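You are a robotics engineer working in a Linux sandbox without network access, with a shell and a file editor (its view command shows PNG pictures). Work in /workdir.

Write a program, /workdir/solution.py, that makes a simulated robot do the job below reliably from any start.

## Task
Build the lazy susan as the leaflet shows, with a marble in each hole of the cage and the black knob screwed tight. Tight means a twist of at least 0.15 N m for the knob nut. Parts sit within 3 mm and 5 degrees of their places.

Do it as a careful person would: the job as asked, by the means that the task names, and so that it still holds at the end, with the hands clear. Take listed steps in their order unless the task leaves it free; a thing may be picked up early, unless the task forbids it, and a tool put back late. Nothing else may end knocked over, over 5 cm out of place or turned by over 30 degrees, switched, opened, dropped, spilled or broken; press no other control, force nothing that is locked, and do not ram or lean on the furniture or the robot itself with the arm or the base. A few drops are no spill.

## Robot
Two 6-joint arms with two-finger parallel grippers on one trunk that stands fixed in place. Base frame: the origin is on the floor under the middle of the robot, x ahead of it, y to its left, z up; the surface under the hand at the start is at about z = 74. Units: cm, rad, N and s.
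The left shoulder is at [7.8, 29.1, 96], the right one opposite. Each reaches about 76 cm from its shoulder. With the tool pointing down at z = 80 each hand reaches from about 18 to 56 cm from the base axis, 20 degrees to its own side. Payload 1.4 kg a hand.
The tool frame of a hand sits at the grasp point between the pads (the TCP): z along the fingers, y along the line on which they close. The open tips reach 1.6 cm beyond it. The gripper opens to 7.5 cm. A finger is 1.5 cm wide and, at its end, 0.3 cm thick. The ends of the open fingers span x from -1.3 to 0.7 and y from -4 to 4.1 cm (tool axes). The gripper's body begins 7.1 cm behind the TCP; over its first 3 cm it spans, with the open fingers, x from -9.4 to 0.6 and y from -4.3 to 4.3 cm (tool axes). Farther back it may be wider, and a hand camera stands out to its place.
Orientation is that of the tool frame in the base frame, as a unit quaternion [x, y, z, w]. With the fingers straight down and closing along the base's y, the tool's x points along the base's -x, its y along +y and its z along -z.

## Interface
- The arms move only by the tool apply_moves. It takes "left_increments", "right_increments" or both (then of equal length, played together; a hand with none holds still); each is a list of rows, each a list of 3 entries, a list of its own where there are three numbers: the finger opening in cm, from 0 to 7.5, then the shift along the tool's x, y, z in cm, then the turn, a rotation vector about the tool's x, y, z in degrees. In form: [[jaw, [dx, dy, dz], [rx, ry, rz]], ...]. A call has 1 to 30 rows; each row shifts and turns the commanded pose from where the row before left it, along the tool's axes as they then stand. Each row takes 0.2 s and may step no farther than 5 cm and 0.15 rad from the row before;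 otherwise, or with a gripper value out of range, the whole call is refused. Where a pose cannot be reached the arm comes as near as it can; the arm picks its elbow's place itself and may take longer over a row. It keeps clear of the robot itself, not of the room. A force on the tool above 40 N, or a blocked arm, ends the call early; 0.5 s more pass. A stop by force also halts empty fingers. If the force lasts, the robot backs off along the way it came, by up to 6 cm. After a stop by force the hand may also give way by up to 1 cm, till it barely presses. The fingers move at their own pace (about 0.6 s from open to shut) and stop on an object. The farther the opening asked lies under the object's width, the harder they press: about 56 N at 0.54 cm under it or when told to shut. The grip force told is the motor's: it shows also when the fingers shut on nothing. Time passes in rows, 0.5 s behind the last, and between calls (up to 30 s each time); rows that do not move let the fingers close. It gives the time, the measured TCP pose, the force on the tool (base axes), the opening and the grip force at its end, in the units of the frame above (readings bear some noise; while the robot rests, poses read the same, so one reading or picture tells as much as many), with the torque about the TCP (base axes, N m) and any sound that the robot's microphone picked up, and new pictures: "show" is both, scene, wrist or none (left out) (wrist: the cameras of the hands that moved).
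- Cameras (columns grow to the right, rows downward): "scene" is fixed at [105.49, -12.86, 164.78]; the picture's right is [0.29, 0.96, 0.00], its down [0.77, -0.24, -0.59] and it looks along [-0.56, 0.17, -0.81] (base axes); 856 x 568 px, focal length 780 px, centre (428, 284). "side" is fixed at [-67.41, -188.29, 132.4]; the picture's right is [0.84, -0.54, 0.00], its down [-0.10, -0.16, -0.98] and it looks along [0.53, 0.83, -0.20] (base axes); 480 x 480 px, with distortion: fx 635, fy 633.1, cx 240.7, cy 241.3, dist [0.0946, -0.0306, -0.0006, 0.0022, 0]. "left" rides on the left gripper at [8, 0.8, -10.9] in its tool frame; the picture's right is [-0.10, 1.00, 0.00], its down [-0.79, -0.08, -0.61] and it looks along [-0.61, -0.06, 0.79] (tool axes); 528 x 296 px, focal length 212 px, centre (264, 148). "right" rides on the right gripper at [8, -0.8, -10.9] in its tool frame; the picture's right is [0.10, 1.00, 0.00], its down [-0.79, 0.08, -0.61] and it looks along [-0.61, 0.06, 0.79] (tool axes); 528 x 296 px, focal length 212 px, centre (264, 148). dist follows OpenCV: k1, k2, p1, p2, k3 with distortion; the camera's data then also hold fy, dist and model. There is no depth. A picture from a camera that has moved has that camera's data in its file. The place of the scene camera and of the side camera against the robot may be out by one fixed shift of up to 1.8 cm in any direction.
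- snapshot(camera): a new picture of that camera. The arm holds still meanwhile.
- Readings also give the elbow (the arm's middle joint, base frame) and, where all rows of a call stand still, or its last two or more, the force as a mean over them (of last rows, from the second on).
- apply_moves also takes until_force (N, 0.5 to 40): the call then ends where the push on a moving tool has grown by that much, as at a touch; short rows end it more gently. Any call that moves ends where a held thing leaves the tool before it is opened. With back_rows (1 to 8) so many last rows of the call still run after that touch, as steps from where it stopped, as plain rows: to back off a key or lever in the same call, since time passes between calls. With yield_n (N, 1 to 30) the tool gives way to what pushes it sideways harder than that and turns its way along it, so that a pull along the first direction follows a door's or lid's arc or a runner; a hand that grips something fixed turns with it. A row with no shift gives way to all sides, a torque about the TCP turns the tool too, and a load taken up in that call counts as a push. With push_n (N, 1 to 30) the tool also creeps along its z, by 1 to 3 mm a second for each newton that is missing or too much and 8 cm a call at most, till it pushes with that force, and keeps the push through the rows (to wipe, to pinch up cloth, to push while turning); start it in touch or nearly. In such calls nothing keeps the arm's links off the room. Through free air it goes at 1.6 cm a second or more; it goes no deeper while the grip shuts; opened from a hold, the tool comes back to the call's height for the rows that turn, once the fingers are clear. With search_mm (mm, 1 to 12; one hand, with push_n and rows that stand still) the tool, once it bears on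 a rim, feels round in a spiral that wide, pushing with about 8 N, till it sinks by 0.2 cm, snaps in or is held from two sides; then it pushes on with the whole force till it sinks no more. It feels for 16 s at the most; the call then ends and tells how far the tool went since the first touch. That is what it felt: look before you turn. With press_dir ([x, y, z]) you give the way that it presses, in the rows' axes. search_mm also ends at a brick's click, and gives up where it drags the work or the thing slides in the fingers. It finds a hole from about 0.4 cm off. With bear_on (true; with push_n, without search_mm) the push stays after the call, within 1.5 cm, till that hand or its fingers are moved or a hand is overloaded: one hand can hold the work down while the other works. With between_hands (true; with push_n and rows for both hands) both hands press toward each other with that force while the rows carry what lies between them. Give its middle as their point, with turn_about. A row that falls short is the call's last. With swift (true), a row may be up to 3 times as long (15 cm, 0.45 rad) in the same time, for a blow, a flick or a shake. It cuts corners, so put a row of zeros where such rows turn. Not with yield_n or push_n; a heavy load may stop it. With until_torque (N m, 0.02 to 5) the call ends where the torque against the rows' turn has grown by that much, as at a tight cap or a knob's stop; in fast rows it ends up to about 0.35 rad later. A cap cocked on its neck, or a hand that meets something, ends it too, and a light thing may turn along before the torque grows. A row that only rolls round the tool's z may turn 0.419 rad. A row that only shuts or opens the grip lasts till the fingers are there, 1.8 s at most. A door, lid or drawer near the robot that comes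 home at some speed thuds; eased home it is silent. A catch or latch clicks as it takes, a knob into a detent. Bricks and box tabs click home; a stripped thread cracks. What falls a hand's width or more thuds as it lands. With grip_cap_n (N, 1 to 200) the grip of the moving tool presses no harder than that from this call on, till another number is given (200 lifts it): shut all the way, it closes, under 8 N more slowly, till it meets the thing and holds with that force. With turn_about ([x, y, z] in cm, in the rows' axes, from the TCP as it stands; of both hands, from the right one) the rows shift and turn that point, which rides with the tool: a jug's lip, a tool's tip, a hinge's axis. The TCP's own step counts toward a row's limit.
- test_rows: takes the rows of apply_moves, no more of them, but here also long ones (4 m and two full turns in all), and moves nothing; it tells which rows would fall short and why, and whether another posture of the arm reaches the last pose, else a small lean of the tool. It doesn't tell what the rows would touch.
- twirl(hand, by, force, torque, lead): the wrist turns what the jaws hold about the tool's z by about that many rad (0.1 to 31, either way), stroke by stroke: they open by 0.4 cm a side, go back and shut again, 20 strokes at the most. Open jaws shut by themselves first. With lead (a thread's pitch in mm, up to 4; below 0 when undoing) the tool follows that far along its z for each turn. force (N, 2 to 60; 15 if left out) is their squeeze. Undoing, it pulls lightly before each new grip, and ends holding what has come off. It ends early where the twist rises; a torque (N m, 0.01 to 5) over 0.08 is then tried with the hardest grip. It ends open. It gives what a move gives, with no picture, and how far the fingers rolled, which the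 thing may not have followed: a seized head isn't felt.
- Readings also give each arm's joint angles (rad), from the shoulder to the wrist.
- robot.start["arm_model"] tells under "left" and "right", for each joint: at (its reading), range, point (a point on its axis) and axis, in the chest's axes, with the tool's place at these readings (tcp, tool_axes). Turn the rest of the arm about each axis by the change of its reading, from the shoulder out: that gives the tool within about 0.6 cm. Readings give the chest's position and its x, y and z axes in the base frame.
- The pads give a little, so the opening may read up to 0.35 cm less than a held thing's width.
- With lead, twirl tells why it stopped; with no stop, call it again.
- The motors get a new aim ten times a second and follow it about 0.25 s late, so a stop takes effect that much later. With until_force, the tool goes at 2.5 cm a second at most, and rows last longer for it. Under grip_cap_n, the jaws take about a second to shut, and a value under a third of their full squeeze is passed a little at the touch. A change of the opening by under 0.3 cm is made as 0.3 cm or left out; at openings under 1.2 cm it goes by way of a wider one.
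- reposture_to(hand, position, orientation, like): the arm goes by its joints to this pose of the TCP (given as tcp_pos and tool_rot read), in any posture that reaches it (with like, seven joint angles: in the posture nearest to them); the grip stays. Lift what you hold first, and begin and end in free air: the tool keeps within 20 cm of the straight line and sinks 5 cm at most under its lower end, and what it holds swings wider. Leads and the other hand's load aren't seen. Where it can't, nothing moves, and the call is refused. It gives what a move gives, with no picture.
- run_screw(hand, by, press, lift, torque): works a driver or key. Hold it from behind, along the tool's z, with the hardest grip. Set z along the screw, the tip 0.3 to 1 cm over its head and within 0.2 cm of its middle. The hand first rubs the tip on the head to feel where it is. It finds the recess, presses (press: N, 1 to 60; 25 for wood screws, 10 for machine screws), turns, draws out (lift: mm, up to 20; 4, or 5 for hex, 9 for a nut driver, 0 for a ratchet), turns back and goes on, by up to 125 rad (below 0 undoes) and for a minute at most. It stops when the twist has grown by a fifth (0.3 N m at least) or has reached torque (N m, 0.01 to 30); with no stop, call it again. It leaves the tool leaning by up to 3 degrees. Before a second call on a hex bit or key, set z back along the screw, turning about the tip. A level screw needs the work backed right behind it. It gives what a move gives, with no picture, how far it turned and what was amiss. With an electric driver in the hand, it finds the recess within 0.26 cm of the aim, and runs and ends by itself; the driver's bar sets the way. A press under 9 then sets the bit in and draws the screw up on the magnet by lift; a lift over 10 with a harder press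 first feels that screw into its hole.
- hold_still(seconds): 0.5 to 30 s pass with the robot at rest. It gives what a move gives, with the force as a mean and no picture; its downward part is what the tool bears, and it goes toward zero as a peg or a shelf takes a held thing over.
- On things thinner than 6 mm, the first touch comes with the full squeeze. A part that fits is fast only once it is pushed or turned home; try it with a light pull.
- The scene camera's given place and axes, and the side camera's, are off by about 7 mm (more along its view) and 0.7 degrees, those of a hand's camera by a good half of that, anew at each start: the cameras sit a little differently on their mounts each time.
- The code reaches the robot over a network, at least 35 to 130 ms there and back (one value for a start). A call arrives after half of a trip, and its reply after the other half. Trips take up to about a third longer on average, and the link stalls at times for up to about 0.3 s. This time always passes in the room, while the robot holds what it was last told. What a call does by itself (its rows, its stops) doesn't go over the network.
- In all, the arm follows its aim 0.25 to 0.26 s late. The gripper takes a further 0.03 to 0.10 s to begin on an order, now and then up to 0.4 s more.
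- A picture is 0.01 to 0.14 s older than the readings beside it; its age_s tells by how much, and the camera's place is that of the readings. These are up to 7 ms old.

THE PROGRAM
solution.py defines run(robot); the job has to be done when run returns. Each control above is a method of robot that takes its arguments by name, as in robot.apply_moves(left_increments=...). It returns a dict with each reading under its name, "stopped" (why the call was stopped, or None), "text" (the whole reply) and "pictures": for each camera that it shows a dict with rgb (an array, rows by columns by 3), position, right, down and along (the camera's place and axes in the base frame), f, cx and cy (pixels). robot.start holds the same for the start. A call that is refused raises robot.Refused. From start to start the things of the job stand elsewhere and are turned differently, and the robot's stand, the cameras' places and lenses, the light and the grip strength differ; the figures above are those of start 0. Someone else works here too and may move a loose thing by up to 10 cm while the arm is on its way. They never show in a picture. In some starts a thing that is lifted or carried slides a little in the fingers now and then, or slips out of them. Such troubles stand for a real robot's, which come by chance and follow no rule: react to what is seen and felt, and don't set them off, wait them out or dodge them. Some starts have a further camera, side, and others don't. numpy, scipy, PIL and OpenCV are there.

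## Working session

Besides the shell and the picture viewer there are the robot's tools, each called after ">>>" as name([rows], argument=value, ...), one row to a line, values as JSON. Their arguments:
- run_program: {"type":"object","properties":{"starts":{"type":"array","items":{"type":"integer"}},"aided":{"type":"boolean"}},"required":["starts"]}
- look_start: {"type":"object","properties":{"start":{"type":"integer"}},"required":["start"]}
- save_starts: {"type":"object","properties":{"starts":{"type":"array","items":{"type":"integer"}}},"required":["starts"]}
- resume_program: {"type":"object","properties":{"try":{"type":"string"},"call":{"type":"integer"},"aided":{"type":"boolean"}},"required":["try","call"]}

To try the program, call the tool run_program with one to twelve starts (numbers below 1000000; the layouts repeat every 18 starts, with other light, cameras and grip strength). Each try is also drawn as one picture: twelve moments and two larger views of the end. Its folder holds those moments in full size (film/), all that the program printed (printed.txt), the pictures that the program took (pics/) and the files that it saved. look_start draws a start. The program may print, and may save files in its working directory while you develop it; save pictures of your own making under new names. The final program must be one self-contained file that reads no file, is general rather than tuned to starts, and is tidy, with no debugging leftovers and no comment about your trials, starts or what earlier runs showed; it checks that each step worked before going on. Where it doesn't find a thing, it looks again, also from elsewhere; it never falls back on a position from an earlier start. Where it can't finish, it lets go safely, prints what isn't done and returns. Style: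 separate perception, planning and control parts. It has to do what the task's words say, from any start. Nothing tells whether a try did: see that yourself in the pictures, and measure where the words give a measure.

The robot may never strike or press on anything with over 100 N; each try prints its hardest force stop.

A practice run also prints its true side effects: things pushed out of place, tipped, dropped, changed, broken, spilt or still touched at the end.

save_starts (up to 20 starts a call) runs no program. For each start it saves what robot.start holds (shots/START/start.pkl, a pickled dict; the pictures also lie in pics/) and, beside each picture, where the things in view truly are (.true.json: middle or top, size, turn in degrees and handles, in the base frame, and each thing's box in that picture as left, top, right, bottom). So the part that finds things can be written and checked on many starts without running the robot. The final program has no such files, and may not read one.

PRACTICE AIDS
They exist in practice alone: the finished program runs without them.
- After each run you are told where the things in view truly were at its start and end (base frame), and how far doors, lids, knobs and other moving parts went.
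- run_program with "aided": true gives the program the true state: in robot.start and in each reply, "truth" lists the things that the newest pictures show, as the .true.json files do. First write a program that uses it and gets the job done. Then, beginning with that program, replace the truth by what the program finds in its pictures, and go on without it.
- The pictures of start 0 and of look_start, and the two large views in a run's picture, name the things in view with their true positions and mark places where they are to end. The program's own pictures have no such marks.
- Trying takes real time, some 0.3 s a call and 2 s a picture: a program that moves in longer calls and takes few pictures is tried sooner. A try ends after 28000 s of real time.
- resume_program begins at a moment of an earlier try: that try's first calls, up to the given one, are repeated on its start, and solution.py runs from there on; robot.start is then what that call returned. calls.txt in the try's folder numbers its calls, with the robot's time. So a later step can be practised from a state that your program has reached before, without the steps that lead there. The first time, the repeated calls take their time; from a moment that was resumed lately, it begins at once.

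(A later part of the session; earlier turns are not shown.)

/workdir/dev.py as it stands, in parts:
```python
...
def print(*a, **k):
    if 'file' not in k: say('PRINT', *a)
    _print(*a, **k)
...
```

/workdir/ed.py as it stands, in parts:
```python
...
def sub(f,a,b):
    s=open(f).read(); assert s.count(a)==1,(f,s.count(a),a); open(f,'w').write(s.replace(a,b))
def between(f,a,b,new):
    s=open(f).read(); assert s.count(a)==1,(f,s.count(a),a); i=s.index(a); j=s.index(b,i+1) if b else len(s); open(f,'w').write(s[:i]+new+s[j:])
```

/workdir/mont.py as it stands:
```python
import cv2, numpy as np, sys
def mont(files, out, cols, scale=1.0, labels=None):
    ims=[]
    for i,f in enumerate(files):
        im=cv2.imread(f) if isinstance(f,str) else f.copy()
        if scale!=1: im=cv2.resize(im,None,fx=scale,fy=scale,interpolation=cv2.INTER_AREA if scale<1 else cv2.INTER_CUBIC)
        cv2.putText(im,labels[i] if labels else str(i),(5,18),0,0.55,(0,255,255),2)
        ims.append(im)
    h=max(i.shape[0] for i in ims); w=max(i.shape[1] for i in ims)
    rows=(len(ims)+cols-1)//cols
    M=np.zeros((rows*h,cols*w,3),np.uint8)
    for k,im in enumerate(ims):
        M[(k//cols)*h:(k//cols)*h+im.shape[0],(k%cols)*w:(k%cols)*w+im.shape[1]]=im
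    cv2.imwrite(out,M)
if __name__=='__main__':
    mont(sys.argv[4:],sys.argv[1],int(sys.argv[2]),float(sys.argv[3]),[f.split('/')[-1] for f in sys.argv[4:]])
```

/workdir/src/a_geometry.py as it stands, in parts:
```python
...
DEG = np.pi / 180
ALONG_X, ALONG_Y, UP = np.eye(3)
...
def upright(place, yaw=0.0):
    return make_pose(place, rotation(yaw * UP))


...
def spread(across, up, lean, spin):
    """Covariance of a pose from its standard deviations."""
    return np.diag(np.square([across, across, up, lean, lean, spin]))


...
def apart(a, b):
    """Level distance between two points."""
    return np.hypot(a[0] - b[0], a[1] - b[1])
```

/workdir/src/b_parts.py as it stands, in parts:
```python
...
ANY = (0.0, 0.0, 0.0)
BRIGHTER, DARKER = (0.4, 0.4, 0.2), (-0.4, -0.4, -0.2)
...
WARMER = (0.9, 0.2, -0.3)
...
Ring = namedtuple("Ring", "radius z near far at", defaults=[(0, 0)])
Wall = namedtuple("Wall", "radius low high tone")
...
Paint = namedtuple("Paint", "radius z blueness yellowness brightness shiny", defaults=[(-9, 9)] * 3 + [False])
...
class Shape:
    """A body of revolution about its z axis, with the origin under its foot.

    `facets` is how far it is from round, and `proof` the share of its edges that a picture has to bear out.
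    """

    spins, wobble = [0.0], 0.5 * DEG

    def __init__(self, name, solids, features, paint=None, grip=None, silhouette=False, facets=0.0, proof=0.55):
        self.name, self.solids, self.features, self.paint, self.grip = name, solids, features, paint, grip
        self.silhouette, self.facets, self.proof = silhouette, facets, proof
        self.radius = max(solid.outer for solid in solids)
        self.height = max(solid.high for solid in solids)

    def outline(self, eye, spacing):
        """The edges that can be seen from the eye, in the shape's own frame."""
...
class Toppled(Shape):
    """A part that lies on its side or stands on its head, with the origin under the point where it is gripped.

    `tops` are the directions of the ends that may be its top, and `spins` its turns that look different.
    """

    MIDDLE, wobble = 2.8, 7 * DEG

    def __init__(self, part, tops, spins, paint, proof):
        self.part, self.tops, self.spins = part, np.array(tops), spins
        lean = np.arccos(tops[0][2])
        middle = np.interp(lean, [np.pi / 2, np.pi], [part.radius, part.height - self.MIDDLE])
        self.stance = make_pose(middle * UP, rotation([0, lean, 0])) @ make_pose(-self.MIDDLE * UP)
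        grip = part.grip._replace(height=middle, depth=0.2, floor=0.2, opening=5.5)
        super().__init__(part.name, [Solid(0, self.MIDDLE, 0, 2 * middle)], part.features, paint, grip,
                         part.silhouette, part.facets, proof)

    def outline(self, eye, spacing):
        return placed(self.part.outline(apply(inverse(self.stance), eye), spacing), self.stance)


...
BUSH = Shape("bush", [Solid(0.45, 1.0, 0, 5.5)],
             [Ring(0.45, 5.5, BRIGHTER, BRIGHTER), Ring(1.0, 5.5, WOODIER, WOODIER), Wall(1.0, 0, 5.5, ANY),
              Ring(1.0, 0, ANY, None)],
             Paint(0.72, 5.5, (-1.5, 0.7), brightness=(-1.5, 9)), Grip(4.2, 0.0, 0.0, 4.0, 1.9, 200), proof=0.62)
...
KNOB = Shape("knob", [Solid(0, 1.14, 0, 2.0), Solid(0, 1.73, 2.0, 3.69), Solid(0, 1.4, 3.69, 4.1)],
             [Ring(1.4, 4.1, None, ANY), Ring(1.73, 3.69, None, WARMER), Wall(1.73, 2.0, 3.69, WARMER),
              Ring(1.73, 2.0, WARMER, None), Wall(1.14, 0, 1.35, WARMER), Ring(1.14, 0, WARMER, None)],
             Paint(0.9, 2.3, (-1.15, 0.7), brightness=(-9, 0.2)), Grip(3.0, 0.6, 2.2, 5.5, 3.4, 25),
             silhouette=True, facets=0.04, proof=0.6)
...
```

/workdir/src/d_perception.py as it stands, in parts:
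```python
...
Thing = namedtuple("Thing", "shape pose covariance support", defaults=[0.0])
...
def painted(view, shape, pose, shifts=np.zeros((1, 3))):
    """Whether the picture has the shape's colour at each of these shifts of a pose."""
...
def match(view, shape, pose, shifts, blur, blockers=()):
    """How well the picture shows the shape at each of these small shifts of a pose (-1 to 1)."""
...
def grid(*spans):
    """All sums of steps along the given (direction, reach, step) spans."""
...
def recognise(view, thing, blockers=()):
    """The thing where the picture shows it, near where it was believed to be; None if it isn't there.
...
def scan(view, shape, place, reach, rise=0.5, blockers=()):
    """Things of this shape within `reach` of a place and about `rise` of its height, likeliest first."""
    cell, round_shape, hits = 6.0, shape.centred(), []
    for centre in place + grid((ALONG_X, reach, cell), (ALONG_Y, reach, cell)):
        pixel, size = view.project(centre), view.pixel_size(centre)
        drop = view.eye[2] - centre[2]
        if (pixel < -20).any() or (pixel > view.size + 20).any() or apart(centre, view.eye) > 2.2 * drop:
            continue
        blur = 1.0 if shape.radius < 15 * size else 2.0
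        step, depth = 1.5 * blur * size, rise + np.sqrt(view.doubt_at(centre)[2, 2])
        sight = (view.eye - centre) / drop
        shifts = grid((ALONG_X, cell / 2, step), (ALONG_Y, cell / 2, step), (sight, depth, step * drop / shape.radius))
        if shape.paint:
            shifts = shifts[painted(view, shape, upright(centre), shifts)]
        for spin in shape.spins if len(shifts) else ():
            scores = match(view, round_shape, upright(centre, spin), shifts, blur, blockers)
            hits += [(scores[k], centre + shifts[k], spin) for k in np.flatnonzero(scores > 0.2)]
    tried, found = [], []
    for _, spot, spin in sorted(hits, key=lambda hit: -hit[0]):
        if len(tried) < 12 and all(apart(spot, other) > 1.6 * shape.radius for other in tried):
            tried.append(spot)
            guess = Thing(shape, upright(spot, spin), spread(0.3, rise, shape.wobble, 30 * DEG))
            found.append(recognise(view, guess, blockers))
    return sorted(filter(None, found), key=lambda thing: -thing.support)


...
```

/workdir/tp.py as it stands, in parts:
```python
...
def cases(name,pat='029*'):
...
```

```bash
cd /workdir && cat src/f_control.py && cat build.py && cat x_drop.py x_short.py && cat te.py tp.py ev.sh mm.sh
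```

```text
# ---------------------------------------------------------------- control

TOUCH_N = 10.0
STIFFNESS = 30.0  # N for each cm that the command lies beyond a touch
OUT_OF_REACH = "out of reach"


def askew(turn):
    """Whether a turn that is missing matters to a round part."""
    return np.linalg.norm(turn * [1, 1, 0.4]) > 1.3 * DEG


class Mishap(Exception):
    """A step went wrong in a way that another attempt may mend."""


class Hand:
    """Moves one arm to true poses, works its fingers and takes its pictures."""

    def __init__(self, robot, side):
        self.robot, self.side, self.reply = robot, side, robot.start
        picture = robot.start["pictures"][side]
        axes = Rotation.from_matrix(np.array([picture["right"], picture["down"], picture["along"]]).T).as_matrix()
        self.given_mount = inverse(self.reading) @ make_pose(picture["position"], axes)
        self.model = ArmModel(robot.start, side, self.given_mount)
        self.mounts = []
        self.aim, self.opening = self.reading, min(self.read("grip_width"), 7.5)
        self.load = self.taken_at = self.stop = None

    def read(self, name):
        return self.reply[f"{self.side}_{name}"]

    @property
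    def reading(self):
        return make_pose(self.read("tcp_pos"), Rotation.from_quat(self.read("tool_rot")).as_matrix())

    @property
    def joints(self):
        return np.array(self.read("joint angles"))[JOINTS]

    @property
    def pose(self):
        return self.model.true_tool(self.joints, self.reading)

    @property
    def push(self):
        """How hard the tool presses down."""
        return self.reply.get(f"{self.side}_mean force", self.read("ft_force"))[2]

    def send(self, aims=(), still=1, step=3.0, **options):
        """Commands these poses, then some still rows; returns why the arm stopped early, if it did."""
        rows = []
        for aim in aims:
            change = difference(aim, self.aim)
            count = int(max(np.linalg.norm(change[:3]) / step, np.linalg.norm(change[3:]) / 0.145)) + 1
            for _ in range(count):
                shift, turn = (change / count).reshape(2, 3)
                axes = self.aim[:3, :3]
                rows.append([self.opening, (shift @ axes).tolist(), (turn @ axes / DEG).tolist()])
                self.aim = moved(self.aim, shift, turn)
        rows += [[self.opening, [0, 0, 0], [0, 0, 0]]] * still
        for first in range(0, len(rows), 30):
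            self.reply = self.robot.apply_moves(**{f"{self.side}_increments": rows[first:first + 30]}, **options)
            self.stop = self.reply["stopped"] or (OUT_OF_REACH if OUT_OF_REACH in self.reply["text"] else None)
            if self.stop:
                self.aim = self.reading
                break
        if self.load and self.read("grip_width") < 0.6 * self.load.shape.grip.width:
            name, self.load = self.load.shape.name, None
            raise Mishap(f"the {name} slipped out of the fingers")
        return self.stop

    def follow(self, poses, **options):
        """Goes through true poses, keeping the lead that the command has over the arm."""
        aims, joints = [], self.joints
        for pose in poses:
            reading, joints = self.model.as_read(pose, joints)
            if joints is None:
                raise Mishap(f"a pose is out of the {self.side} arm's reach")
            aims.append(moved(self.aim, *difference(reading, self.reading).reshape(2, 3)))
        return self.send(aims, **options)

    def move(self, goal, **options):
        if self.follow(glide(self.pose, goal), **options) and not self.is_near(goal):
            raise Mishap(f"the {self.side} arm stopped: {self.stop}")

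    def travel(self, goal, height=CRUISE_Z):
        """Goes to a pose, or as near as the arm reaches, over everything that is lower than the height."""
        goal = pulled_in(self.model, goal)
        for _ in range(2):
            poses = route(self.model, self.pose, goal, self.read("grip_width"), self.load, height)
            if not self.follow(poses, step=3.2) or self.is_near(goal):
                return
            if self.stop != OUT_OF_REACH:
                break
        raise Mishap(f"the {self.side} arm stopped: {self.stop}")

    def is_near(self, goal):
        """Whether the arm, at the edge of its reach, has got near enough to a pose."""
        return self.stop == OUT_OF_REACH and np.linalg.norm(difference(goal, self.pose)[:3]) < 3

    @property
    def foot(self):
        """The pose that fine moves steer, in the tool frame: that of the held part, or else the tool's own."""
        return self.load.pose if self.load else np.eye(4)

    def miss(self, goal):
        return difference(goal @ self.foot, self.pose @ self.foot)

    def swing(self, shift):
        return self.model.swing(self.joints, (self.reading @ self.foot)[:3, 3], shift)

    def nudge(self, shift, turn=(0, 0, 0), step=1.0):
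        return self.send([moved(self.aim @ self.foot, shift, turn) @ inverse(self.foot)], step=step)

    def creep(self, shift):
        """Shifts by the big joints alone: they follow finely, whereas those of the wrist stick and slip."""
        return self.nudge(shift, self.swing(shift), step=0.5)

    def settle(self, goal, tolerance=0.1):
        """Works off what the soft joints leave between the tool and a goal close by."""
        for _ in range(7):
            shift, turn = self.miss(goal).reshape(2, 3)
            if np.linalg.norm(shift) < tolerance and not askew(turn) or self.push > TOUCH_N:
                break
            if askew(turn - self.swing(shift)):
                self.nudge(0.9 * shift, 0.8 * turn)
            else:
                self.creep(0.9 * shift)

    def advance(self, goal, direction=-UP, step=0.5, force=TOUCH_N, finely=False):
        """Steps along a line to the goal, or till the tool presses with this force; returns the way left."""
        for _ in range(40):
            shift, turn = self.miss(goal).reshape(2, 3)
            left = shift @ direction
            if left < 0.05 or self.push > force or self.stop not in (None, OUT_OF_REACH):
                break
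            across, along = 0.6 * (shift - left * direction), min(step, left + 0.03) * direction
            if finely:
                self.creep(across + along)
            else:
                self.nudge(across + along, self.swing(across) + 0.6 * turn * askew(turn), step=0.4)
        return left

    def ease(self):
        """Takes the push off the tool without lifting it."""
        for _ in range(5):
            if self.push < 5:
                break
            self.nudge(min((self.push - 2) / (1.3 * STIFFNESS), 0.5) * UP)

    def open(self, opening):
        self.load = None
        if opening != self.opening:
            self.opening = opening
            self.send(still=3)

    def shut(self, force):
        """Closes the fingers; returns how wide they stay."""
        self.opening = 0.0
        self.send(still=3, grip_cap_n=force)
        return self.read("grip_width")

    def look(self, learn_mount=False):
        """A view from where the hand is; open fingers in it can tell where the camera sits against them."""
        self.send(show="wrist")
        if not self.load and np.linalg.norm(difference(self.aim, self.reading)[3:]) > 2 * DEG:
            self.aim = self.reading
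        picture, opening = self.reply["pictures"][self.side], self.read("grip_width")
        mount = measure_mount(picture, opening, self.given_mount) if learn_mount else None
        if mount is not None:
            self.mounts.append(difference(mount, self.given_mount))
            self.model.mount = moved(self.given_mount, *np.median(self.mounts, 0).reshape(2, 3))
        camera, slope = self.model.correct(self.joints, self.reading)
        doubt = slope @ self.model.covariance @ slope.T + spread(0.1, 0.1, 0.2 * DEG, 0.2 * DEG)
        return View(picture, camera, doubt, self.pose, opening)

    def carried(self):
        """What the fingers hold, in the base frame."""
        return [self.load._replace(pose=self.pose @ self.load.pose)] if self.load else []


import glob,sys
code=''.join(open(f).read() for f in sorted(glob.glob('src/*.py')))
if 'final' not in sys.argv: code+='\n\n'+open('dev.py').read()
for a in sys.argv[1:]:
    if a.endswith('.py'): code+='\n\n'+open(a).read()
open('solution.py','w').write(code);compile(code,'solution.py','exec');print(len(code.split('\n')),'lines')
# ---- provoked drops
_dropped = set()
_lu = Job.line_up
def _drop(s, hand):
    sh = hand.load.shape
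    if sh in (BUSH, KNOB) and sh not in _dropped:
        _dropped.add(sh); rng = np.random.default_rng(int(abs(hand.pose[0, 3]) * 1e4) % 9973)
        hand.move(moved(hand.pose, np.r_[rng.uniform(-1.2, .6), rng.uniform(-1, 1), rng.uniform(2, 5)], np.r_[rng.uniform(-.2, .2, 2) * (sh is KNOB), 0]))
        hand.load = None; hand.opening = sh.grip.width + 1.5
        hand.nudge(4 * UP, step=3.0); hand.send(still=5)
        raise Mishap('provoked drop of ' + sh.name)
def line_up(s, hand):
    _drop(s, hand); _lu(s, hand)
Job.line_up = line_up
def _steps(s):
    def knob():
        hand = s.fetch(KNOB); _drop(s, hand); say('PRINT knob held upright'); s.put_back(hand); return True
    def bush():
        try: s.add(BUSH); say('PRINT bush seated')
        except Unfinished as e: print('bush:', e); s.let_go()
    return [('base', s.place_base), ('bush', bush), ('knob', lambda: s.repeat(knob))]
Job.steps = _steps
from tp import *
name=sys.argv[1];part=NAMES[name];C=[c for c in cases(name) if np.linalg.norm(c[2].eye-c[3]['centre'])<48 and (c[2].eye[2]-c[3]['centre'][2])>.55*np.linalg.norm(c[2].eye-c[3]['centre'])]
C=C[::max(1,len(C)//int(sys.argv[2]))]
if len(sys.argv)>3: exec(sys.argv[3])
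ims=[];labs=[]
for run,i,v,t in C:
    c=np.array(t['centre']);z=c[2]-(2.05 if t['tilt']>150 else part.radius);out=[];best=None
    for k,S in enumerate(stances(part)):
        S=copy(S);S.proof=.3;P=S.paint;f=scan(v,S,np.r_[c[:2],z+.2],3)
        f=[x for x in f if apart(x.pose[:3,3],c)<3]
        out.append('%.2f'%f[0].support if f else ' -  ')
        if k==(2 if t['tilt']>150 else 1) and f: best=f[0]
    d=np.linalg.norm(v.eye-c)
    print(run[-2:],i,'d%.0f'%d,'tilt',t['tilt'],' '.join(out),'' if not best else '%s hd %.0f lean %.0f'%(apply(best.pose@best.shape.stance,part.height/2*UP)-c,(heading(best.pose[:3,0])/DEG-t['yaw'])%180-90,np.arcsin(best.pose[2,0])/DEG))
    ims.append(overlay(v,[best] if best else [],v.project(c),max(4.5/v.pixel_size(c),18),200,160));labs.append('%s:%d'%(run[-2:],i))
mont(ims[:32],'v/lv.png',8,1,labs)
from lv import *
import os,re
def cases(name,pat='029*'):
    out=[]
    for d in sorted(glob.glob('runs/'+pat)):
        run=os.path.basename(d)
        for i,e in enumerate(log(run)['views']):
            for t in e['truth'] or []:
                if t['name']==name and t['tilt']>20 and e['opening']>3.9 and e['side'] in str(t.get('camera',e['side'])):
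                    v=getview(run,i);c=np.array(t['centre'])
                    if (c-v.eye)@v.camera[:3,2]>5 and v.shows(c[None],True)[0] and apart(c,v.eye)<2.2*(v.eye[2]-c[2])+10: out.append((run,i,v,t))
    return out
if __name__=='__main__':
    C=cases(sys.argv[1]);print(len(C),C[0][3])
    C=[c for c in C if np.linalg.norm(c[2].eye-c[3]['centre'])<float(sys.argv[2])][int(sys.argv[3]):][:32];ims=[]
    for run,i,v,t in C:
        c=np.array(t['centre']);ims.append(overlay(v,[],v.project(c),max(4.5/v.pixel_size(c),20),200,160))
    mont(ims,'v/lv.png',8,1,['%s:%d %.0f'%(r[-2:],i,t['tilt']) for r,i,v,t in C])
#!/bin/bash
# ev.sh run name : inspect/grasp events for a part after its drop
f=$(ls -d /workdir/runs/$1* | head -1)/say.txt
awk -v n=$2 '/PRINT.*drop of/{on=($0 ~ n)} /PRINT bush/{on=0} on' $f | grep -E "PRINT|(find_again|recognise) $2|shut<|travel<inspect|set_on_deck.* open|open<release" | grep -v "recognise bush NONE" | sed -E 's/ +/ /g; s/\[ /[/g; s/ \]/]/g; s/ sd \[[^]]*\]//; s/ lag .* w / w /; s/<(attempt|repeat|fetch|knob|bush)//g; s/^ ?[0-9.]+ //; s/ [0-9.]+s$//; s/FIT //; s/Trying again: //' | cut -c1-130 | head -${3:-40}
#!/bin/bash
# mm.sh "seed layout events" ... : two mocks at a time
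printf '%s\n' "$@" | xargs -P2 -I{} bash -c 'set -- {}; s=$1; shift; o=$(SEED=$s OMP_NUM_THREADS=1 python mock.py "$@" 2>&1 | cut -c1-130 | uniq -c | tail -n 12); echo "== $s $*"; echo "$o"'
```

```bash
cd /workdir && python - <<'E'
from ed import *
between(B,"# On its side the bush mirrors","# How high each part's foot",'''# A toppled part may turn either end to the eye, and the bush then mirrors the room as much as the wood.
BUSH_ON_SIDE = Shape("bush", BUSH.solids,
                     [Wall(1.0, 0, 5.5, ANY), Ring(1.0, 0, ANY, ANY), Ring(1.0, 5.5, ANY, ANY),
                      Ring(0.45, 0, BRIGHTER, BRIGHTER), Ring(0.45, 5.5, BRIGHTER, BRIGHTER)], grip=BUSH.grip)
KNOB_ON_SIDE = Shape("knob", KNOB.solids,
                     [Ring(radius, z, WARMER, WARMER) for radius, z in ((1.14, 0), (1.73, 2), (1.73, 3.69), (1.4, 4.1))]
                     + [Wall(1.14, 0, 1.35, WARMER), Wall(1.73, 2.0, 3.69, WARMER)],
                     grip=KNOB.grip, silhouette=True, facets=KNOB.facets)
TOPPLED = {BUSH: [Toppled(BUSH_ON_SIDE, [ALONG_X, -ALONG_X], np.arange(0, 180, 15) * DEG,
                          Paint(0.4, 1.3, (-1.5, 0.7)), 0.7)],
           KNOB: [Toppled(KNOB_ON_SIDE, [ALONG_X], np.arange(0, 360, 30) * DEG, KNOB.paint._replace(z=1.7), 0.7),
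                  Toppled(KNOB_ON_SIDE, [-UP], [0.0], KNOB.paint._replace(z=1.3), 0.7)]}

''')
E
cat ed.py; sed -n 1,60p lv.py; python build.py; time python te.py 'knob nut' 32
```

```text
A,B,C,D,E,F,G=['src/'+n for n in ('a_geometry.py','b_parts.py','c_arm.py','d_perception.py','e_planning.py','f_control.py','g_job.py')]
def sub(f,a,b):
    s=open(f).read(); assert s.count(a)==1,(f,s.count(a),a); open(f,'w').write(s.replace(a,b))
def between(f,a,b,new):
    s=open(f).read(); assert s.count(a)==1,(f,s.count(a),a); i=s.index(a); j=s.index(b,i+1) if b else len(s); open(f,'w').write(s[:i]+new+s[j:])
import pickle,glob,time,json,sys
exec(''.join(open(f).read() for f in sorted(glob.glob('src/*.py'))))
from mont import mont
np.set_printoptions(precision=2,suppress=True,linewidth=200)
SH={s.name:s for s in (BASE,BUSH,CAGE,MARBLE,TOP,WASHER,KNOB)}
NAMES={'turntable base':BASE,'bush':BUSH,'marble cage':CAGE,'marble':MARBLE,'turntable top':TOP,'thick washer':WASHER,'knob nut':KNOB}
_L={}
def log(run):
    if run not in _L: _L[run]=pickle.load(open(sorted(glob.glob(f'runs/{run}*'))[0]+'/log.pkl','rb'))
    return _L[run]
def getview(run,i):
    e=log(run)['views'][i];rgb=cv2.imdecode(e['jpg'],1)
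    v=View(dict(rgb=rgb,f=e['f'],cx=e['cx'],cy=e['cy']),e['camera'],e['doubt'],e['tool'],e['opening']);v.raw=rgb;v.e=e;v.index=i;return v
def unplain(x):
    if isinstance(x,tuple) and x and isinstance(x[0],str) and x[0]=='P': return TOPPLED[SH[x[1]]][x[2]]
    if isinstance(x,tuple) and x and isinstance(x[0],str) and x[0]=='S':
        if x[1] in SH and len(x[3])==len(SH[x[1]].features): return SH[x[1]]
        return Shape(x[1],[Solid(*s) for s in x[2]],[globals()[n](*f) for n,f in x[3]],x[4] and Paint(*x[4]),None,x[5])
    if isinstance(x,tuple) and x and isinstance(x[0],str) and x[0]=='T': return Thing(unplain(x[1]),*x[2:])
    if isinstance(x,list): return [unplain(y) for y in x]
    return x
def fits(run,i): return [(n,unplain(a),{q:unplain(x) for q,x in k.items()},unplain(r)) for j,n,a,k,r in log(run)['fits'] if j==i]
def truepose(t): return upright(np.array(t['centre'])-[0,0,t['size'][2]/2],t['yaw']*DEG)
def overlay(v,things,c=None,half=None,w=528,h=None,gain=1.0):
    if c is None: z=w/528;h=int(296*z);A=np.array([[z,0,0.],[0,z,0]])
    else: z=w/2/half;h=h or int(w*.8);A=np.array([[z,0,w/2-z*c[0]],[0,z,h/2-z*c[1]]])
    im=cv2.warpAffine(np.uint8(255*(v.raw[:,:,::-1]/255.)**gain),A,(w,h),flags=cv2.INTER_CUBIC)
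    for t in things:
        o,px,n=v.edges(t.shape,t.pose,2.5,());k=v.shows(o.points,t.shape.silhouette);o,px,n=subset(o,k),px[k],n[k]
        if len(px):
            off,con=v.find_edges(px,n,o.tones,1.5)
            for p,f,k in zip(px,off,con): cv2.circle(im,tuple(np.int32(np.round(A@np.r_[p,1]))),1 if z>1.5 else 0,(0,255,0) if abs(f)<.8 and k>.05 else (0,0,255),-1)
    return im
def results(run,i):
    v=getview(run,i);out=[]
    for n,a,k,r in fits(run,i):
        for x in (r if isinstance(r,list) else [r] if r else []):
            out.append(x._replace(pose=v.tool@x.pose) if n=='measure_load' else x)
    return v,out
def zoom(v,t,things,w=400,half=None,gain=1.0):
    c=v.project(apply(t.pose,[0,0,t.shape.height/2]));half=half or min(max(26,1.35*max(t.shape.radius,t.shape.height/1.6)/v.pixel_size(t.pose[:3,3])),230)
    return overlay(v,things,c,half,w,gain=gain)
if __name__=='__main__':
    # lv.py run mode cols idx...   mode: f full, z zoom on last fit, r raw zoom
    run,mode,cols=sys.argv[1:4];ims=[];labs=[]
    for s in sys.argv[4:]:
        r,i=s.split(':') if ':' in s else (run,s)
        v,ts=results(r,int(i))
        ims.append(overlay(v,ts,w=int(mode[1:] or 528)) if mode[0]=='f' or not ts else zoom(v,ts[-1],ts if mode[0]=='z' else [],int(mode[1:] or 400)));labs.append(s+' '+v.e['tag'][:24])
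    H=max(i.shape[0] for i in ims);W=max(i.shape[1] for i in ims)
    ims=[cv2.copyMakeBorder(i,0,H-i.shape[0],0,W-i.shape[1],0) for i in ims]
    mont(ims,'v/lv.png',int(cols),1,labs)
1906 lines
06 74 d33 tilt 180 0.85 0.98 1.00 [-1.88 -0.07 -0.06] hd 18 lean 2
07 71 d40 tilt 90 0.56 0.58 0.51 [-0.57  0.28 -0.05] hd -56 lean 4
07 106 d40 tilt 90 0.59 0.57 0.64 [-0.73  0.05  0.25] hd -68 lean 5
08 90 d20 tilt 90 0.76 0.60 0.65 [-0.24 -1.33  1.35] hd 15 lean 6
09 74 d41 tilt 72 0.56 0.84  -   [-0.62 -0.52 -0.08] hd -24 lean -6
09 77 d41 tilt 72 0.60 0.97  -   [-0.69 -0.27 -0.08] hd -27 lean -5
09 81 d19 tilt 72 0.60 0.84 0.55 [-1.08 -0.94  0.23] hd -7 lean 5
09 84 d34 tilt 72 0.74 0.96 1.00 [-1.38  0.36  0.21] hd 84 lean -6
09 88 d24 tilt 72 0.61 0.84 0.67 [-0.89 -0.71 -0.01] hd -14 lean -4
09 92 d23 tilt 72 0.68 0.99 0.95 [-0.96 -0.68 -0.15] hd -6 lean 21
09 97 d21 tilt 90 0.69 0.50 0.68 [-0.73 -1.52  0.05] hd -17 lean -3
09 104 d27 tilt 90 0.55 0.58 0.56 [-2.2  -0.29  1.15] hd 40 lean -4
09 109 d32 tilt 90 0.59 0.98 0.87 [-0.79 -0.21 -0.06] hd -2 lean 5
09 113 d25 tilt 90 0.59 0.54 0.49 [-1.45 -0.15 -0.31] hd 46 lean -11
10 70 d45 tilt 90 0.54 1.00  -   [ 2.09 -0.06  0.01] hd 1 lean 0
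10 73 d48 tilt 90  -   0.93  -   [ 2.02  0.23 -0.07] hd -5 lean 4
10 79 d16 tilt 90  -   0.93 0.75 [ 1.69 -0.12  0.11] hd 1 lean 4
11 78 d32 tilt 90 0.68 1.00 0.58 [-0.32 -0.42  0.03] hd -1 lean -8
11 105 d17 tilt 90 0.60 0.52 0.59 [-0.63 -0.84 -0.63] hd 38 lean -8
11 108 d23 tilt 90 0.75 0.63 0.81 [-0.48  0.3   0.01] hd 35 lean 1
11 122 d17 tilt 90 0.60 0.99 0.71 [-0.24  0.02  0.08] hd 1 lean 0
12 65 d24 tilt 90 0.74 0.99 0.86 [-0.47 -0.07 -0.14] hd -1 lean -9
12 74 d39 tilt 90 0.67 0.97  -   [-0.47  0.01  0.09] hd -3 lean -5
12 78 d22 tilt 90 0.58 0.99 0.66 [-0.63 -0.21  0.05] hd -2 lean -7
12 85 d31 tilt 90 0.51 0.52 0.51 [-0.57 -1.33 -0.83] hd 49 lean 10
12 89 d25 tilt 90 0.63 0.65 0.63 [-0.7   0.16 -0.59] hd -28 lean 5
12 93 d25 tilt 90 0.78 0.64 0.60 [-0.78 -0.79  0.41] hd 65 lean 5
12 98 d25 tilt 90 0.67 0.60 0.75 [-1.91 -0.73  0.57] hd 54 lean -1
13 74 d32 tilt 90 0.70 1.00 0.62 [ 0.45 -0.12  0.05] hd -1 lean -7
13 80 d22 tilt 90 0.74 0.95 0.79 [ 0.32 -0.19 -0.16] hd 1 lean -2
13 85 d26 tilt 90 0.73 0.91 0.78 [ 0.07 -0.14 -0.17] hd 2 lean -2
13 91 d30 tilt 90 0.64 0.90 0.91 [ 0.05 -0.14  0.13] hd -1 lean 6
13 96 d24 tilt 90 0.57 0.51 0.70 [-0.96  0.38  0.57] hd 86 lean -12
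15 65 d24 tilt 90 0.71 1.00 1.00 [ 0.43  0.71 -0.16] hd 1 lean 4
18 65 d36 tilt 90 0.70 0.98 0.60 [ 0.03 -0.51 -0.23] hd 2 lean 4
18 68 d27 tilt 90 0.81 0.56 0.71 [-1.44 -1.52  0.95] hd 79 lean 6
18 74 d24 tilt 90 0.66 1.00 0.85 [ 0.06 -0.47 -0.16] hd -2 lean 7
real	0m5.619s
user	0m5.351s
sys	0m0.375s
```

View /workdir/v/lv.png

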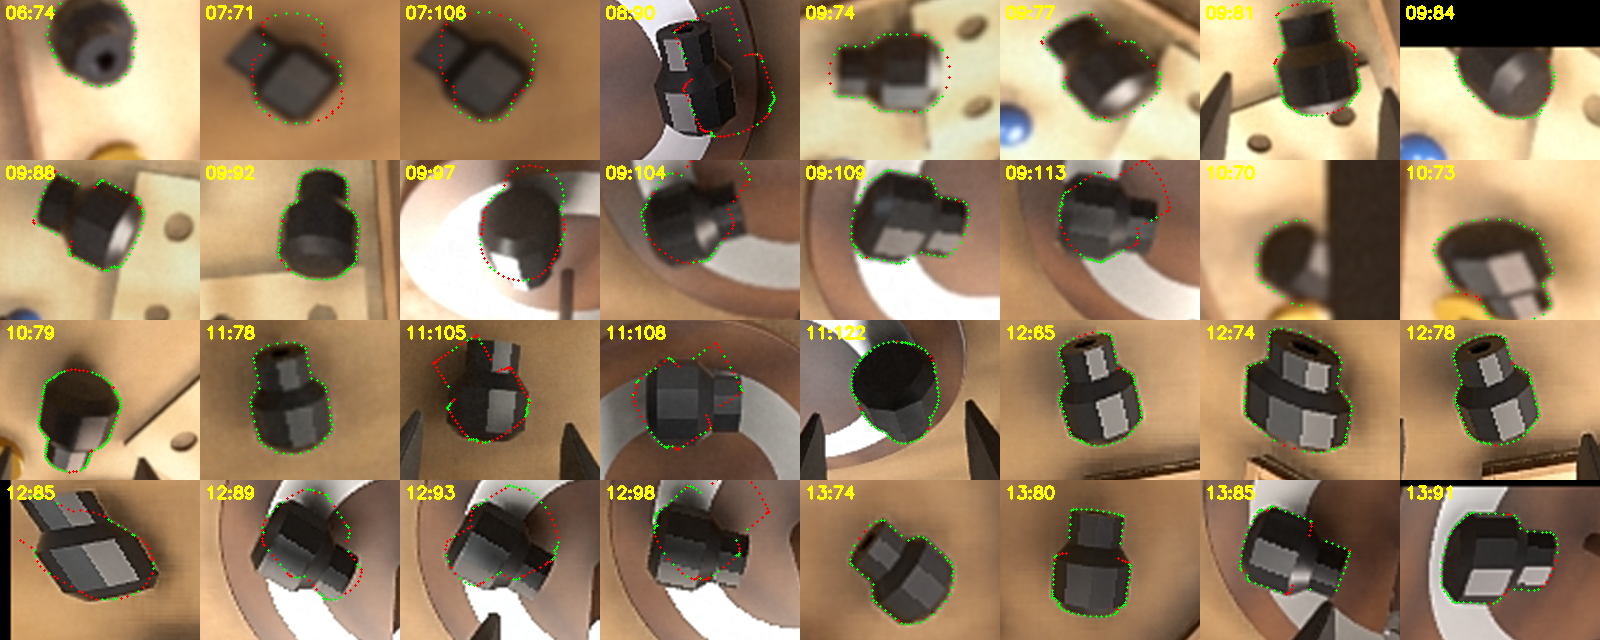

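```bash
cd /workdir && cat src/a_geometry.py | sed -n 1,110p | grep -n -A6 -E "def (upright|heading|levelled|spread)" ; cat > t1.py <<'E'
from tp import *
C={(r[-2:],i):(v,t) for r,i,v,t in cases('knob nut')}
S=TOPPLED[KNOB][0]
for key in [('07',71),('11',105),('12',85),('12',89),('09',113)]:
    v,t=C[key];c=np.array(t['centre']);print(key,t)
    centre=np.r_[c[:2],c[2]-1.73]
    sh=grid((ALONG_X,3,.15),(ALONG_Y,3,.15))
    ok=painted(v,S,upright(centre),sh)
    for spin in S.spins:
        sc=match(v,S,upright(centre,spin),sh,1.0);k=sc.argmax()
        print('%4.0f %.2f'%(spin/DEG,sc[k]),sh[k],ok[k],end=' | ')
    print()
E
python t1.py
```

```text
40:def upright(place, yaw=0.0):
41-    return make_pose(place, rotation(yaw * UP))
42-
43-
44-def inverse(pose):
45-    return make_pose(-pose[:3, :3].T @ pose[:3, 3], pose[:3, :3].T)
46-
--
73:def spread(across, up, lean, spin):
74-    """Covariance of a pose from its standard deviations."""
75-    return np.diag(np.square([across, across, up, lean, lean, spin]))
76-
77-
78-def turned_covariance(covariance, axes):
79-    both = np.kron(np.eye(2), axes)
--
88:def levelled(pose):
89-    """The pose turned the shortest way so that its z axis is vertical."""
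90-    return moved(pose, 0, unit(np.cross(pose[:3, 2], UP)) * lean_of(pose))
91-
92-
93-def tool_axes(yaw, tilt, roll=0.0):
94-    """Fingers that point down and `tilt` forward along the heading `yaw`; with no roll they close level."""
--
98:def heading(vector):
99-    return np.arctan2(vector[1], vector[0])
100-
101-
102-def yaw_of(tool):
103-    return np.arctan2(-tool[0, 1], tool[1, 1])
104-
('07', 71) {'name': 'knob nut', 'centre': [27.8, -62.7, 75.7], 'size': [3.6, 3.4, 4.1], 'yaw': -70.0, 'tilt': 90, 'foot_top_z': [73.5, 78.0]}
   0 0.50 [ 0.15 -0.45  0.  ] True |   30 0.52 [0.15 0.   0.  ] True |   60 0.57 [-0.45 -0.45  0.  ] True |   90 0.48 [-1.05  0.9   0.  ] False |  120 0.55 [-0.75  0.6   0.  ] True |  150 0.52 [-0.9   0.15  0.  ] True |  180 0.39 [-1.2 -0.3  0. ] True |  210 0.38 [-1.2 -1.5  0. ] True |  240 0.53 [-0.75 -0.6   0.  ] True |  270 0.48 [-0.75 -0.15  0.  ] True |  300 0.48 [-0.15  0.3   0.  ] True |  330 0.58 [ 0.   -0.15  0.  ] True | 
('11', 105) {'name': 'knob nut', 'centre': [29.6, -45.0, 75.7], 'size': [3.6, 3.4, 4.1], 'yaw': 74.0, 'tilt': 90, 'foot_top_z': [73.3, 78.2]}
   0 0.20 [ 0.15 -0.75  0.  ] True |   30 0.24 [ 0.3 -0.3  0. ] True |   60 0.12 [ 0.45 -0.45  0.  ] True |   90 0.09 [-0.9  -0.15  0.  ] True |  120 0.10 [ 0.3  -0.75  0.  ] True |  150 0.12 [-1.8 -0.6  0. ] True |  180 0.10 [-1.65 -1.8   0.  ] False |  210 0.06 [-0.9 -1.2  0. ] True |  240 0.03 [-0.3 -1.8  0. ] False |  270 0.11 [-1.65 -2.55  0.  ] False |  300 0.15 [ 0.15 -0.6   0.  ] True |  330 0.13 [-0.6 -2.1  0. ] False | 
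('12', 85) {'name': 'knob nut', 'centre': [37.0, -39.3, 75.7], 'size': [3.6, 3.4, 4.1], 'yaw': -86.0, 'tilt': 90, 'foot_top_z': [73.3, 78.2]}
   0 0.42 [ 0.  -0.3  0. ] True |   30 0.42 [ 0.15 -0.15  0.  ] True |   60 0.44 [-0.15 -0.3   0.  ] True |   90 0.36 [-0.15 -0.3   0.  ] True |  120 0.33 [-0.6  1.2  0. ] True |  150 0.27 [-1.35  0.15  0.  ] True |  180 0.24 [-1.5   0.75  0.  ] True |  210 0.31 [-1.05 -0.6   0.  ] True |  240 0.31 [-1.05 -0.15  0.  ] True |  270 0.40 [0.3 0.  0. ] True |  300 0.32 [0. 0. 0.] True |  330 0.37 [-0.15  0.15  0.  ] True | 
('12', 89) {'name': 'knob nut', 'centre': [32.9, -3.7, 77.7], 'size': [3.6, 3.4, 4.1], 'yaw': -157.0, 'tilt': 90, 'foot_top_z': [75.3, 80.2]}
   0 0.30 [-1.05  0.    0.  ] True |   30 0.30 [-1.05  0.    0.  ] True |   60 0.25 [-1.2  -0.45  0.  ] True |   90 0.30 [-1.2  -1.05  0.  ] True |  120 0.12 [-1.35 -1.8   0.  ] True |  150 0.36 [-1.05  0.15  0.  ] True |  180 0.30 [-1.5  -0.75  0.  ] True |  210 0.21 [-1.35 -1.8   0.  ] True |  240 0.28 [-1.2  -0.15  0.  ] True |  270 0.42 [-0.9  -0.75  0.  ] True |  300 0.12 [-1.05 -1.5   0.  ] True |  330 0.20 [ 0.   -0.75  0.  ] True | 
('09', 113) {'name': 'knob nut', 'centre': [35.4, -3.8, 77.7], 'size': [3.6, 3.4, 4.1], 'yaw': -158.0, 'tilt': 90, 'foot_top_z': [75.3, 80.2]}
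   0 0.13 [-0.9 -0.6  0. ] True |   30 0.15 [-0.9 -0.6  0. ] True |   60 0.17 [-0.9 -0.6  0. ] True |   90 0.27 [-0.6  -1.35  0.  ] True |  120 0.09 [-1.8   0.15  0.  ] True |  150 0.27 [-1.8   0.15  0.  ] True |  180 0.17 [-2.1  -0.75  0.  ] True |  210 0.21 [-0.9  -0.45  0.  ] True |  240 0.19 [-0.9 -2.7  0. ] True |  270 0.24 [-1.2  -1.05  0.  ] True |  300 0.28 [-0.45 -0.75  0.  ] True |  330 0.36 [-0.45 -1.2   0.  ] True | 
```

```bash
cd /workdir && python - <<'E'
from ed import *
between(D,"    tried, found = [], []\n","    return sorted(filter(None, found)",'''    tried, found = {spin: [] for spin in shape.spins}, []
    for _, spot, spin in sorted(hits, key=lambda hit: -hit[0]):
        if len(tried[spin]) < shape.tries and all(apart(spot, other) > 1.6 * shape.radius for other in tried[spin]):
            tried[spin].append(spot)
            guess = Thing(shape, upright(spot, spin), spread(0.3, rise, shape.wobble, 30 * DEG))
            found.append(recognise(view, guess, blockers))
''')
sub(B,"    spins, wobble = [0.0], 0.5 * DEG\n","    spins, tries, wobble = [0.0], 12, 0.5 * DEG\n")
sub(B,"    MIDDLE, wobble = 2.8, 7 * DEG\n","    MIDDLE, tries, wobble = 2.8, 4, 7 * DEG\n")
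sub(B,"np.arange(0, 360, 30) * DEG","np.arange(0, 360, 15) * DEG")
E
time python te.py 'knob nut' 32
```

```text
06 74 d33 tilt 180 0.85 0.98 1.00 [-1.88 -0.07 -0.06] hd 18 lean 2
07 71 d40 tilt 90 0.56 0.83 0.51 [-0.52 -0.6  -0.19] hd 2 lean 4
07 106 d40 tilt 90 0.59 0.92 0.64 [-0.84 -0.94 -0.23] hd 12 lean 12
08 90 d20 tilt 90 0.76 0.99 0.65 [ 0.24  0.29 -0.22] hd -1 lean -6
09 74 d41 tilt 72 0.56 0.88  -   [-0.59 -0.54 -0.16] hd -14 lean 6
09 77 d41 tilt 72 0.60 0.98  -   [-0.67 -0.27 -0.1 ] hd -28 lean -6
09 81 d19 tilt 72 0.60 0.84 0.55 [-1.02 -0.76  0.07] hd -8 lean -2
09 84 d34 tilt 72 0.74 1.00 1.00 [-1.33  0.43  0.15] hd 79 lean -5
09 88 d24 tilt 72 0.61 0.87 0.67 [-0.89 -0.71 -0.  ] hd -14 lean -3
09 92 d23 tilt 72 0.68 0.99 0.95 [-0.96 -0.68 -0.16] hd -6 lean 21
09 97 d21 tilt 90 0.69 0.90 0.68 [-1.02 -0.33  0.22] hd -1 lean 1
09 104 d27 tilt 90 0.55 0.87 0.56 [-0.87 -0.23 -0.12] hd -1 lean -1
09 109 d32 tilt 90 0.59 0.98 0.87 [-0.79 -0.23 -0.02] hd -2 lean 5
09 113 d25 tilt 90 0.59 0.82 0.49 [-0.97 -0.31  0.13] hd 1 lean 0
10 70 d45 tilt 90 0.54 1.00  -   [ 2.05 -0.06  0.05] hd -1 lean 1
10 73 d48 tilt 90  -   0.96  -   [ 2.02  0.23 -0.07] hd -4 lean 4
10 79 d16 tilt 90  -   0.93 0.75 [ 1.69 -0.12  0.11] hd 1 lean 4
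11 78 d32 tilt 90 0.68 1.00 0.58 [-0.31 -0.43 -0.  ] hd -1 lean -7
11 105 d17 tilt 90 0.60 0.86 0.59 [-0.59 -0.4   0.16] hd 0 lean -5
11 108 d23 tilt 90 0.75 0.84 0.81 [-0.21 -0.08  0.2 ] hd 4 lean -7
11 122 d17 tilt 90 0.60 0.99 0.71 [-0.24  0.02  0.08] hd 1 lean 0
12 65 d24 tilt 90 0.74 0.99 0.86 [-0.47 -0.07 -0.14] hd -1 lean -9
12 74 d39 tilt 90 0.67 0.97  -   [-0.47  0.01  0.09] hd -3 lean -5
12 78 d22 tilt 90 0.58 0.99 0.66 [-0.63 -0.21  0.05] hd -2 lean -7
12 85 d31 tilt 90 0.51 0.89 0.51 [-0.54 -0.44 -0.32] hd 7 lean 7
12 89 d25 tilt 90 0.63 0.88 0.63 [-0.35 -0.   -0.07] hd -1 lean 2
12 93 d25 tilt 90 0.78 0.84 0.60 [-0.26 -0.19  0.06] hd -3 lean 3
12 98 d25 tilt 90 0.67 0.71 0.75 [-0.32 -0.36  0.16] hd 0 lean -0
13 74 d32 tilt 90 0.70 1.00 0.62 [ 0.45 -0.12  0.05] hd -1 lean -7
13 80 d22 tilt 90 0.74 0.95 0.79 [ 0.32 -0.19 -0.15] hd 1 lean -1
13 85 d26 tilt 90 0.73 0.91 0.78 [ 0.07 -0.14 -0.17] hd 2 lean -2
13 91 d30 tilt 90 0.64 0.91 0.91 [ 0.05 -0.14  0.13] hd -2 lean 7
13 96 d24 tilt 90 0.57 0.83 0.70 [-0.03 -0.2   0.23] hd 2 lean -5
15 65 d24 tilt 90 0.71 1.00 1.00 [ 0.43  0.71 -0.15] hd 1 lean 4
18 65 d36 tilt 90 0.70 0.98 0.60 [ 0.03 -0.51 -0.23] hd 2 lean 4
18 68 d27 tilt 90 0.81 0.82 0.71 [-0.02 -0.14 -0.24] hd -12 lean 14
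18 74 d24 tilt 90 0.66 1.00 0.85 [ 0.06 -0.47 -0.16] hd -2 lean 7
real	0m15.114s
user	0m14.968s
sys	0m0.348s
```

```bash
cd /workdir && time python te.py 'bush' 32
```

```text
06 59 d47 tilt 90  -   0.68 [0.54 0.9  0.23] hd 29 lean 1
07 69 d36 tilt 90  -   0.61 [-2.12 -0.61  0.04] hd -16 lean 7
07 92 d48 tilt 90  -   0.44 [-0.35 -0.15  0.43] hd 4 lean -2
07 104 d27 tilt 90  -   0.52 [ 0.28 -0.35  0.14] hd 18 lean -11
09 49 d42 tilt 78  -   0.87 [-0.51 -0.54 -0.18] hd 0 lean -12
09 50 d43 tilt 78  -   0.89 [-0.3  -0.62 -0.22] hd 1 lean -10
09 52 d34 tilt 78 0.32 0.58 [-0.13 -0.67  0.02] hd -5 lean -5
09 61 d35 tilt 78 0.39 0.83 [-0.27 -0.59 -0.59] hd 0 lean -10
09 70 d40 tilt 78 0.53 0.87 [ 0.04 -0.43 -0.03] hd 5 lean -2
09 71 d36 tilt 78  -   0.92 [-0.07 -0.66 -0.48] hd 0 lean -10
09 75 d42 tilt 78  -   0.77 [-0.29 -0.56 -0.11] hd -2 lean 6
09 76 d43 tilt 78  -   0.90 [-0.56 -0.45 -0.  ] hd 1 lean -10
09 78 d29 tilt 78  -   0.74 [-0.68 -0.6   0.01] hd 2 lean -6
09 80 d34 tilt 78 0.40 0.90 [-0.29 -0.45 -0.36] hd 1 lean -10
09 81 d27 tilt 78  -   0.65 [-0.49 -0.68 -0.09] hd -4 lean 8
09 83 d42 tilt 78 0.35 0.74 [-0.33 -0.52 -0.06] hd -3 lean 7
09 84 d43 tilt 78  -   0.83 [-0.25 -0.58 -0.36] hd 1 lean -10
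09 86 d31 tilt 78 0.48 0.58 [-1.35 -0.36 -0.01] hd -3 lean -1
09 88 d34 tilt 78 0.41 0.87 [-0.89 -0.6   0.14] hd -0 lean -9
09 89 d27 tilt 78  -   0.75 [-0.22 -0.55 -0.32] hd -2 lean 8
09 92 d28 tilt 78  -   0.70 [-0.81 -0.49  0.18] hd 2 lean -7
09 93 d24 tilt 78 0.37 0.96 [-0.54 -0.82 -0.34] hd 1 lean -10
09 99 d42 tilt 78  -   0.59 [-1.51 -0.78  0.07] hd -6 lean 6
09 100 d43 tilt 78  -   0.78 [-0.26 -0.66 -0.4 ] hd -3 lean -11
09 108 d42 tilt 78  -   0.71 [-0.32 -0.43 -0.04] hd -7 lean -3
09 109 d43 tilt 78  -   0.90 [-0.33 -0.64 -0.45] hd -3 lean -10
10 49 d46 tilt 80  -   0.87 [ 0.47  0.48 -0.28] hd 24 lean 1
10 52 d31 tilt 80  -   0.53 [1.12 1.41 0.3 ] hd -71 lean -4
10 60 d41 tilt 80  -   0.58 [ 0.66  0.79 -0.53] hd 5 lean -8
10 67 d40 tilt 80  -   0.52 [-0.8   0.81  0.18] hd 72 lean -1
10 68 d39 tilt 80  -   0.57 [-2.74 -1.15 -0.39] hd -0 lean -5
10 71 d46 tilt 80  -   0.68 [-0.55  0.34  0.82] hd 58 lean 6
10 76 d31 tilt 80  -   0.62 [-2.88  0.06  0.09] hd 15 lean 3
10 80 d31 tilt 80  -   0.63 [ 0.65 -0.1  -0.08] hd 51 lean -2
11 50 d40 tilt 90 0.64 0.73 [-0.19 -0.59  0.07] hd -1 lean 1
11 63 d37 tilt 90  -   0.51 [-0.48 -0.64  0.21] hd -19 lean -1
11 66 d22 tilt 90 0.39 0.71 [-0.54 -0.89  0.05] hd -7 lean 1
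11 72 d26 tilt 90 0.48 0.76 [-0.26 -0.68  0.03] hd -2 lean 1
11 79 d41 tilt 90 0.66 0.76 [-0.17 -0.54  0.06] hd -1 lean 2
11 101 d41 tilt 90 0.62 0.76 [-0.14 -0.52  0.21] hd -2 lean 4
13 48 d33 tilt 90 0.42 0.63 [ 1.76  0.42 -0.3 ] hd -13 lean 14
13 49 d33 tilt 90  -   0.90 [ 0.6  -0.24 -0.15] hd 0 lean 1
13 52 d42 tilt 90  -   0.74 [-0.17 -0.07  0.84] hd 1 lean 1
13 53 d43 tilt 90 0.43 0.61 [ 0.26 -0.04  0.03] hd -3 lean 3
13 60 d34 tilt 90 0.52 0.86 [ 0.44 -0.03 -0.02] hd 1 lean 0
13 69 d23 tilt 90 0.33 0.85 [ 0.41 -0.05 -0.12] hd 2 lean -1
13 71 d33 tilt 90  -   0.64 [ 0.06 -0.08  0.16] hd -58 lean 8
13 74 d42 tilt 90  -   0.78 [-0.09 -0.05  0.55] hd -1 lean 3
13 75 d43 tilt 90  -   0.87 [0.39 0.15 0.06] hd 1 lean 1
13 80 d31 tilt 90  -   0.79 [ 0.07 -0.24  0.07] hd -22 lean -7
13 88 d34 tilt 90  -   0.87 [ 0.64  0.11 -0.2 ] hd -0 lean -1
13 90 d42 tilt 90  -   0.84 [ 0.07 -0.06  0.42] hd -2 lean -0
13 91 d43 tilt 90  -   0.70 [ 0.23 -0.16  0.01] hd -7 lean 3
18 50 d43 tilt 90  -   0.68 [-0.23 -0.04  0.43] hd 11 lean 3
18 51 d45 tilt 90  -   0.61 [-0.13 -1.08 -0.06] hd -5 lean 1
real	0m12.999s
user	0m12.628s
sys	0m0.572s
```

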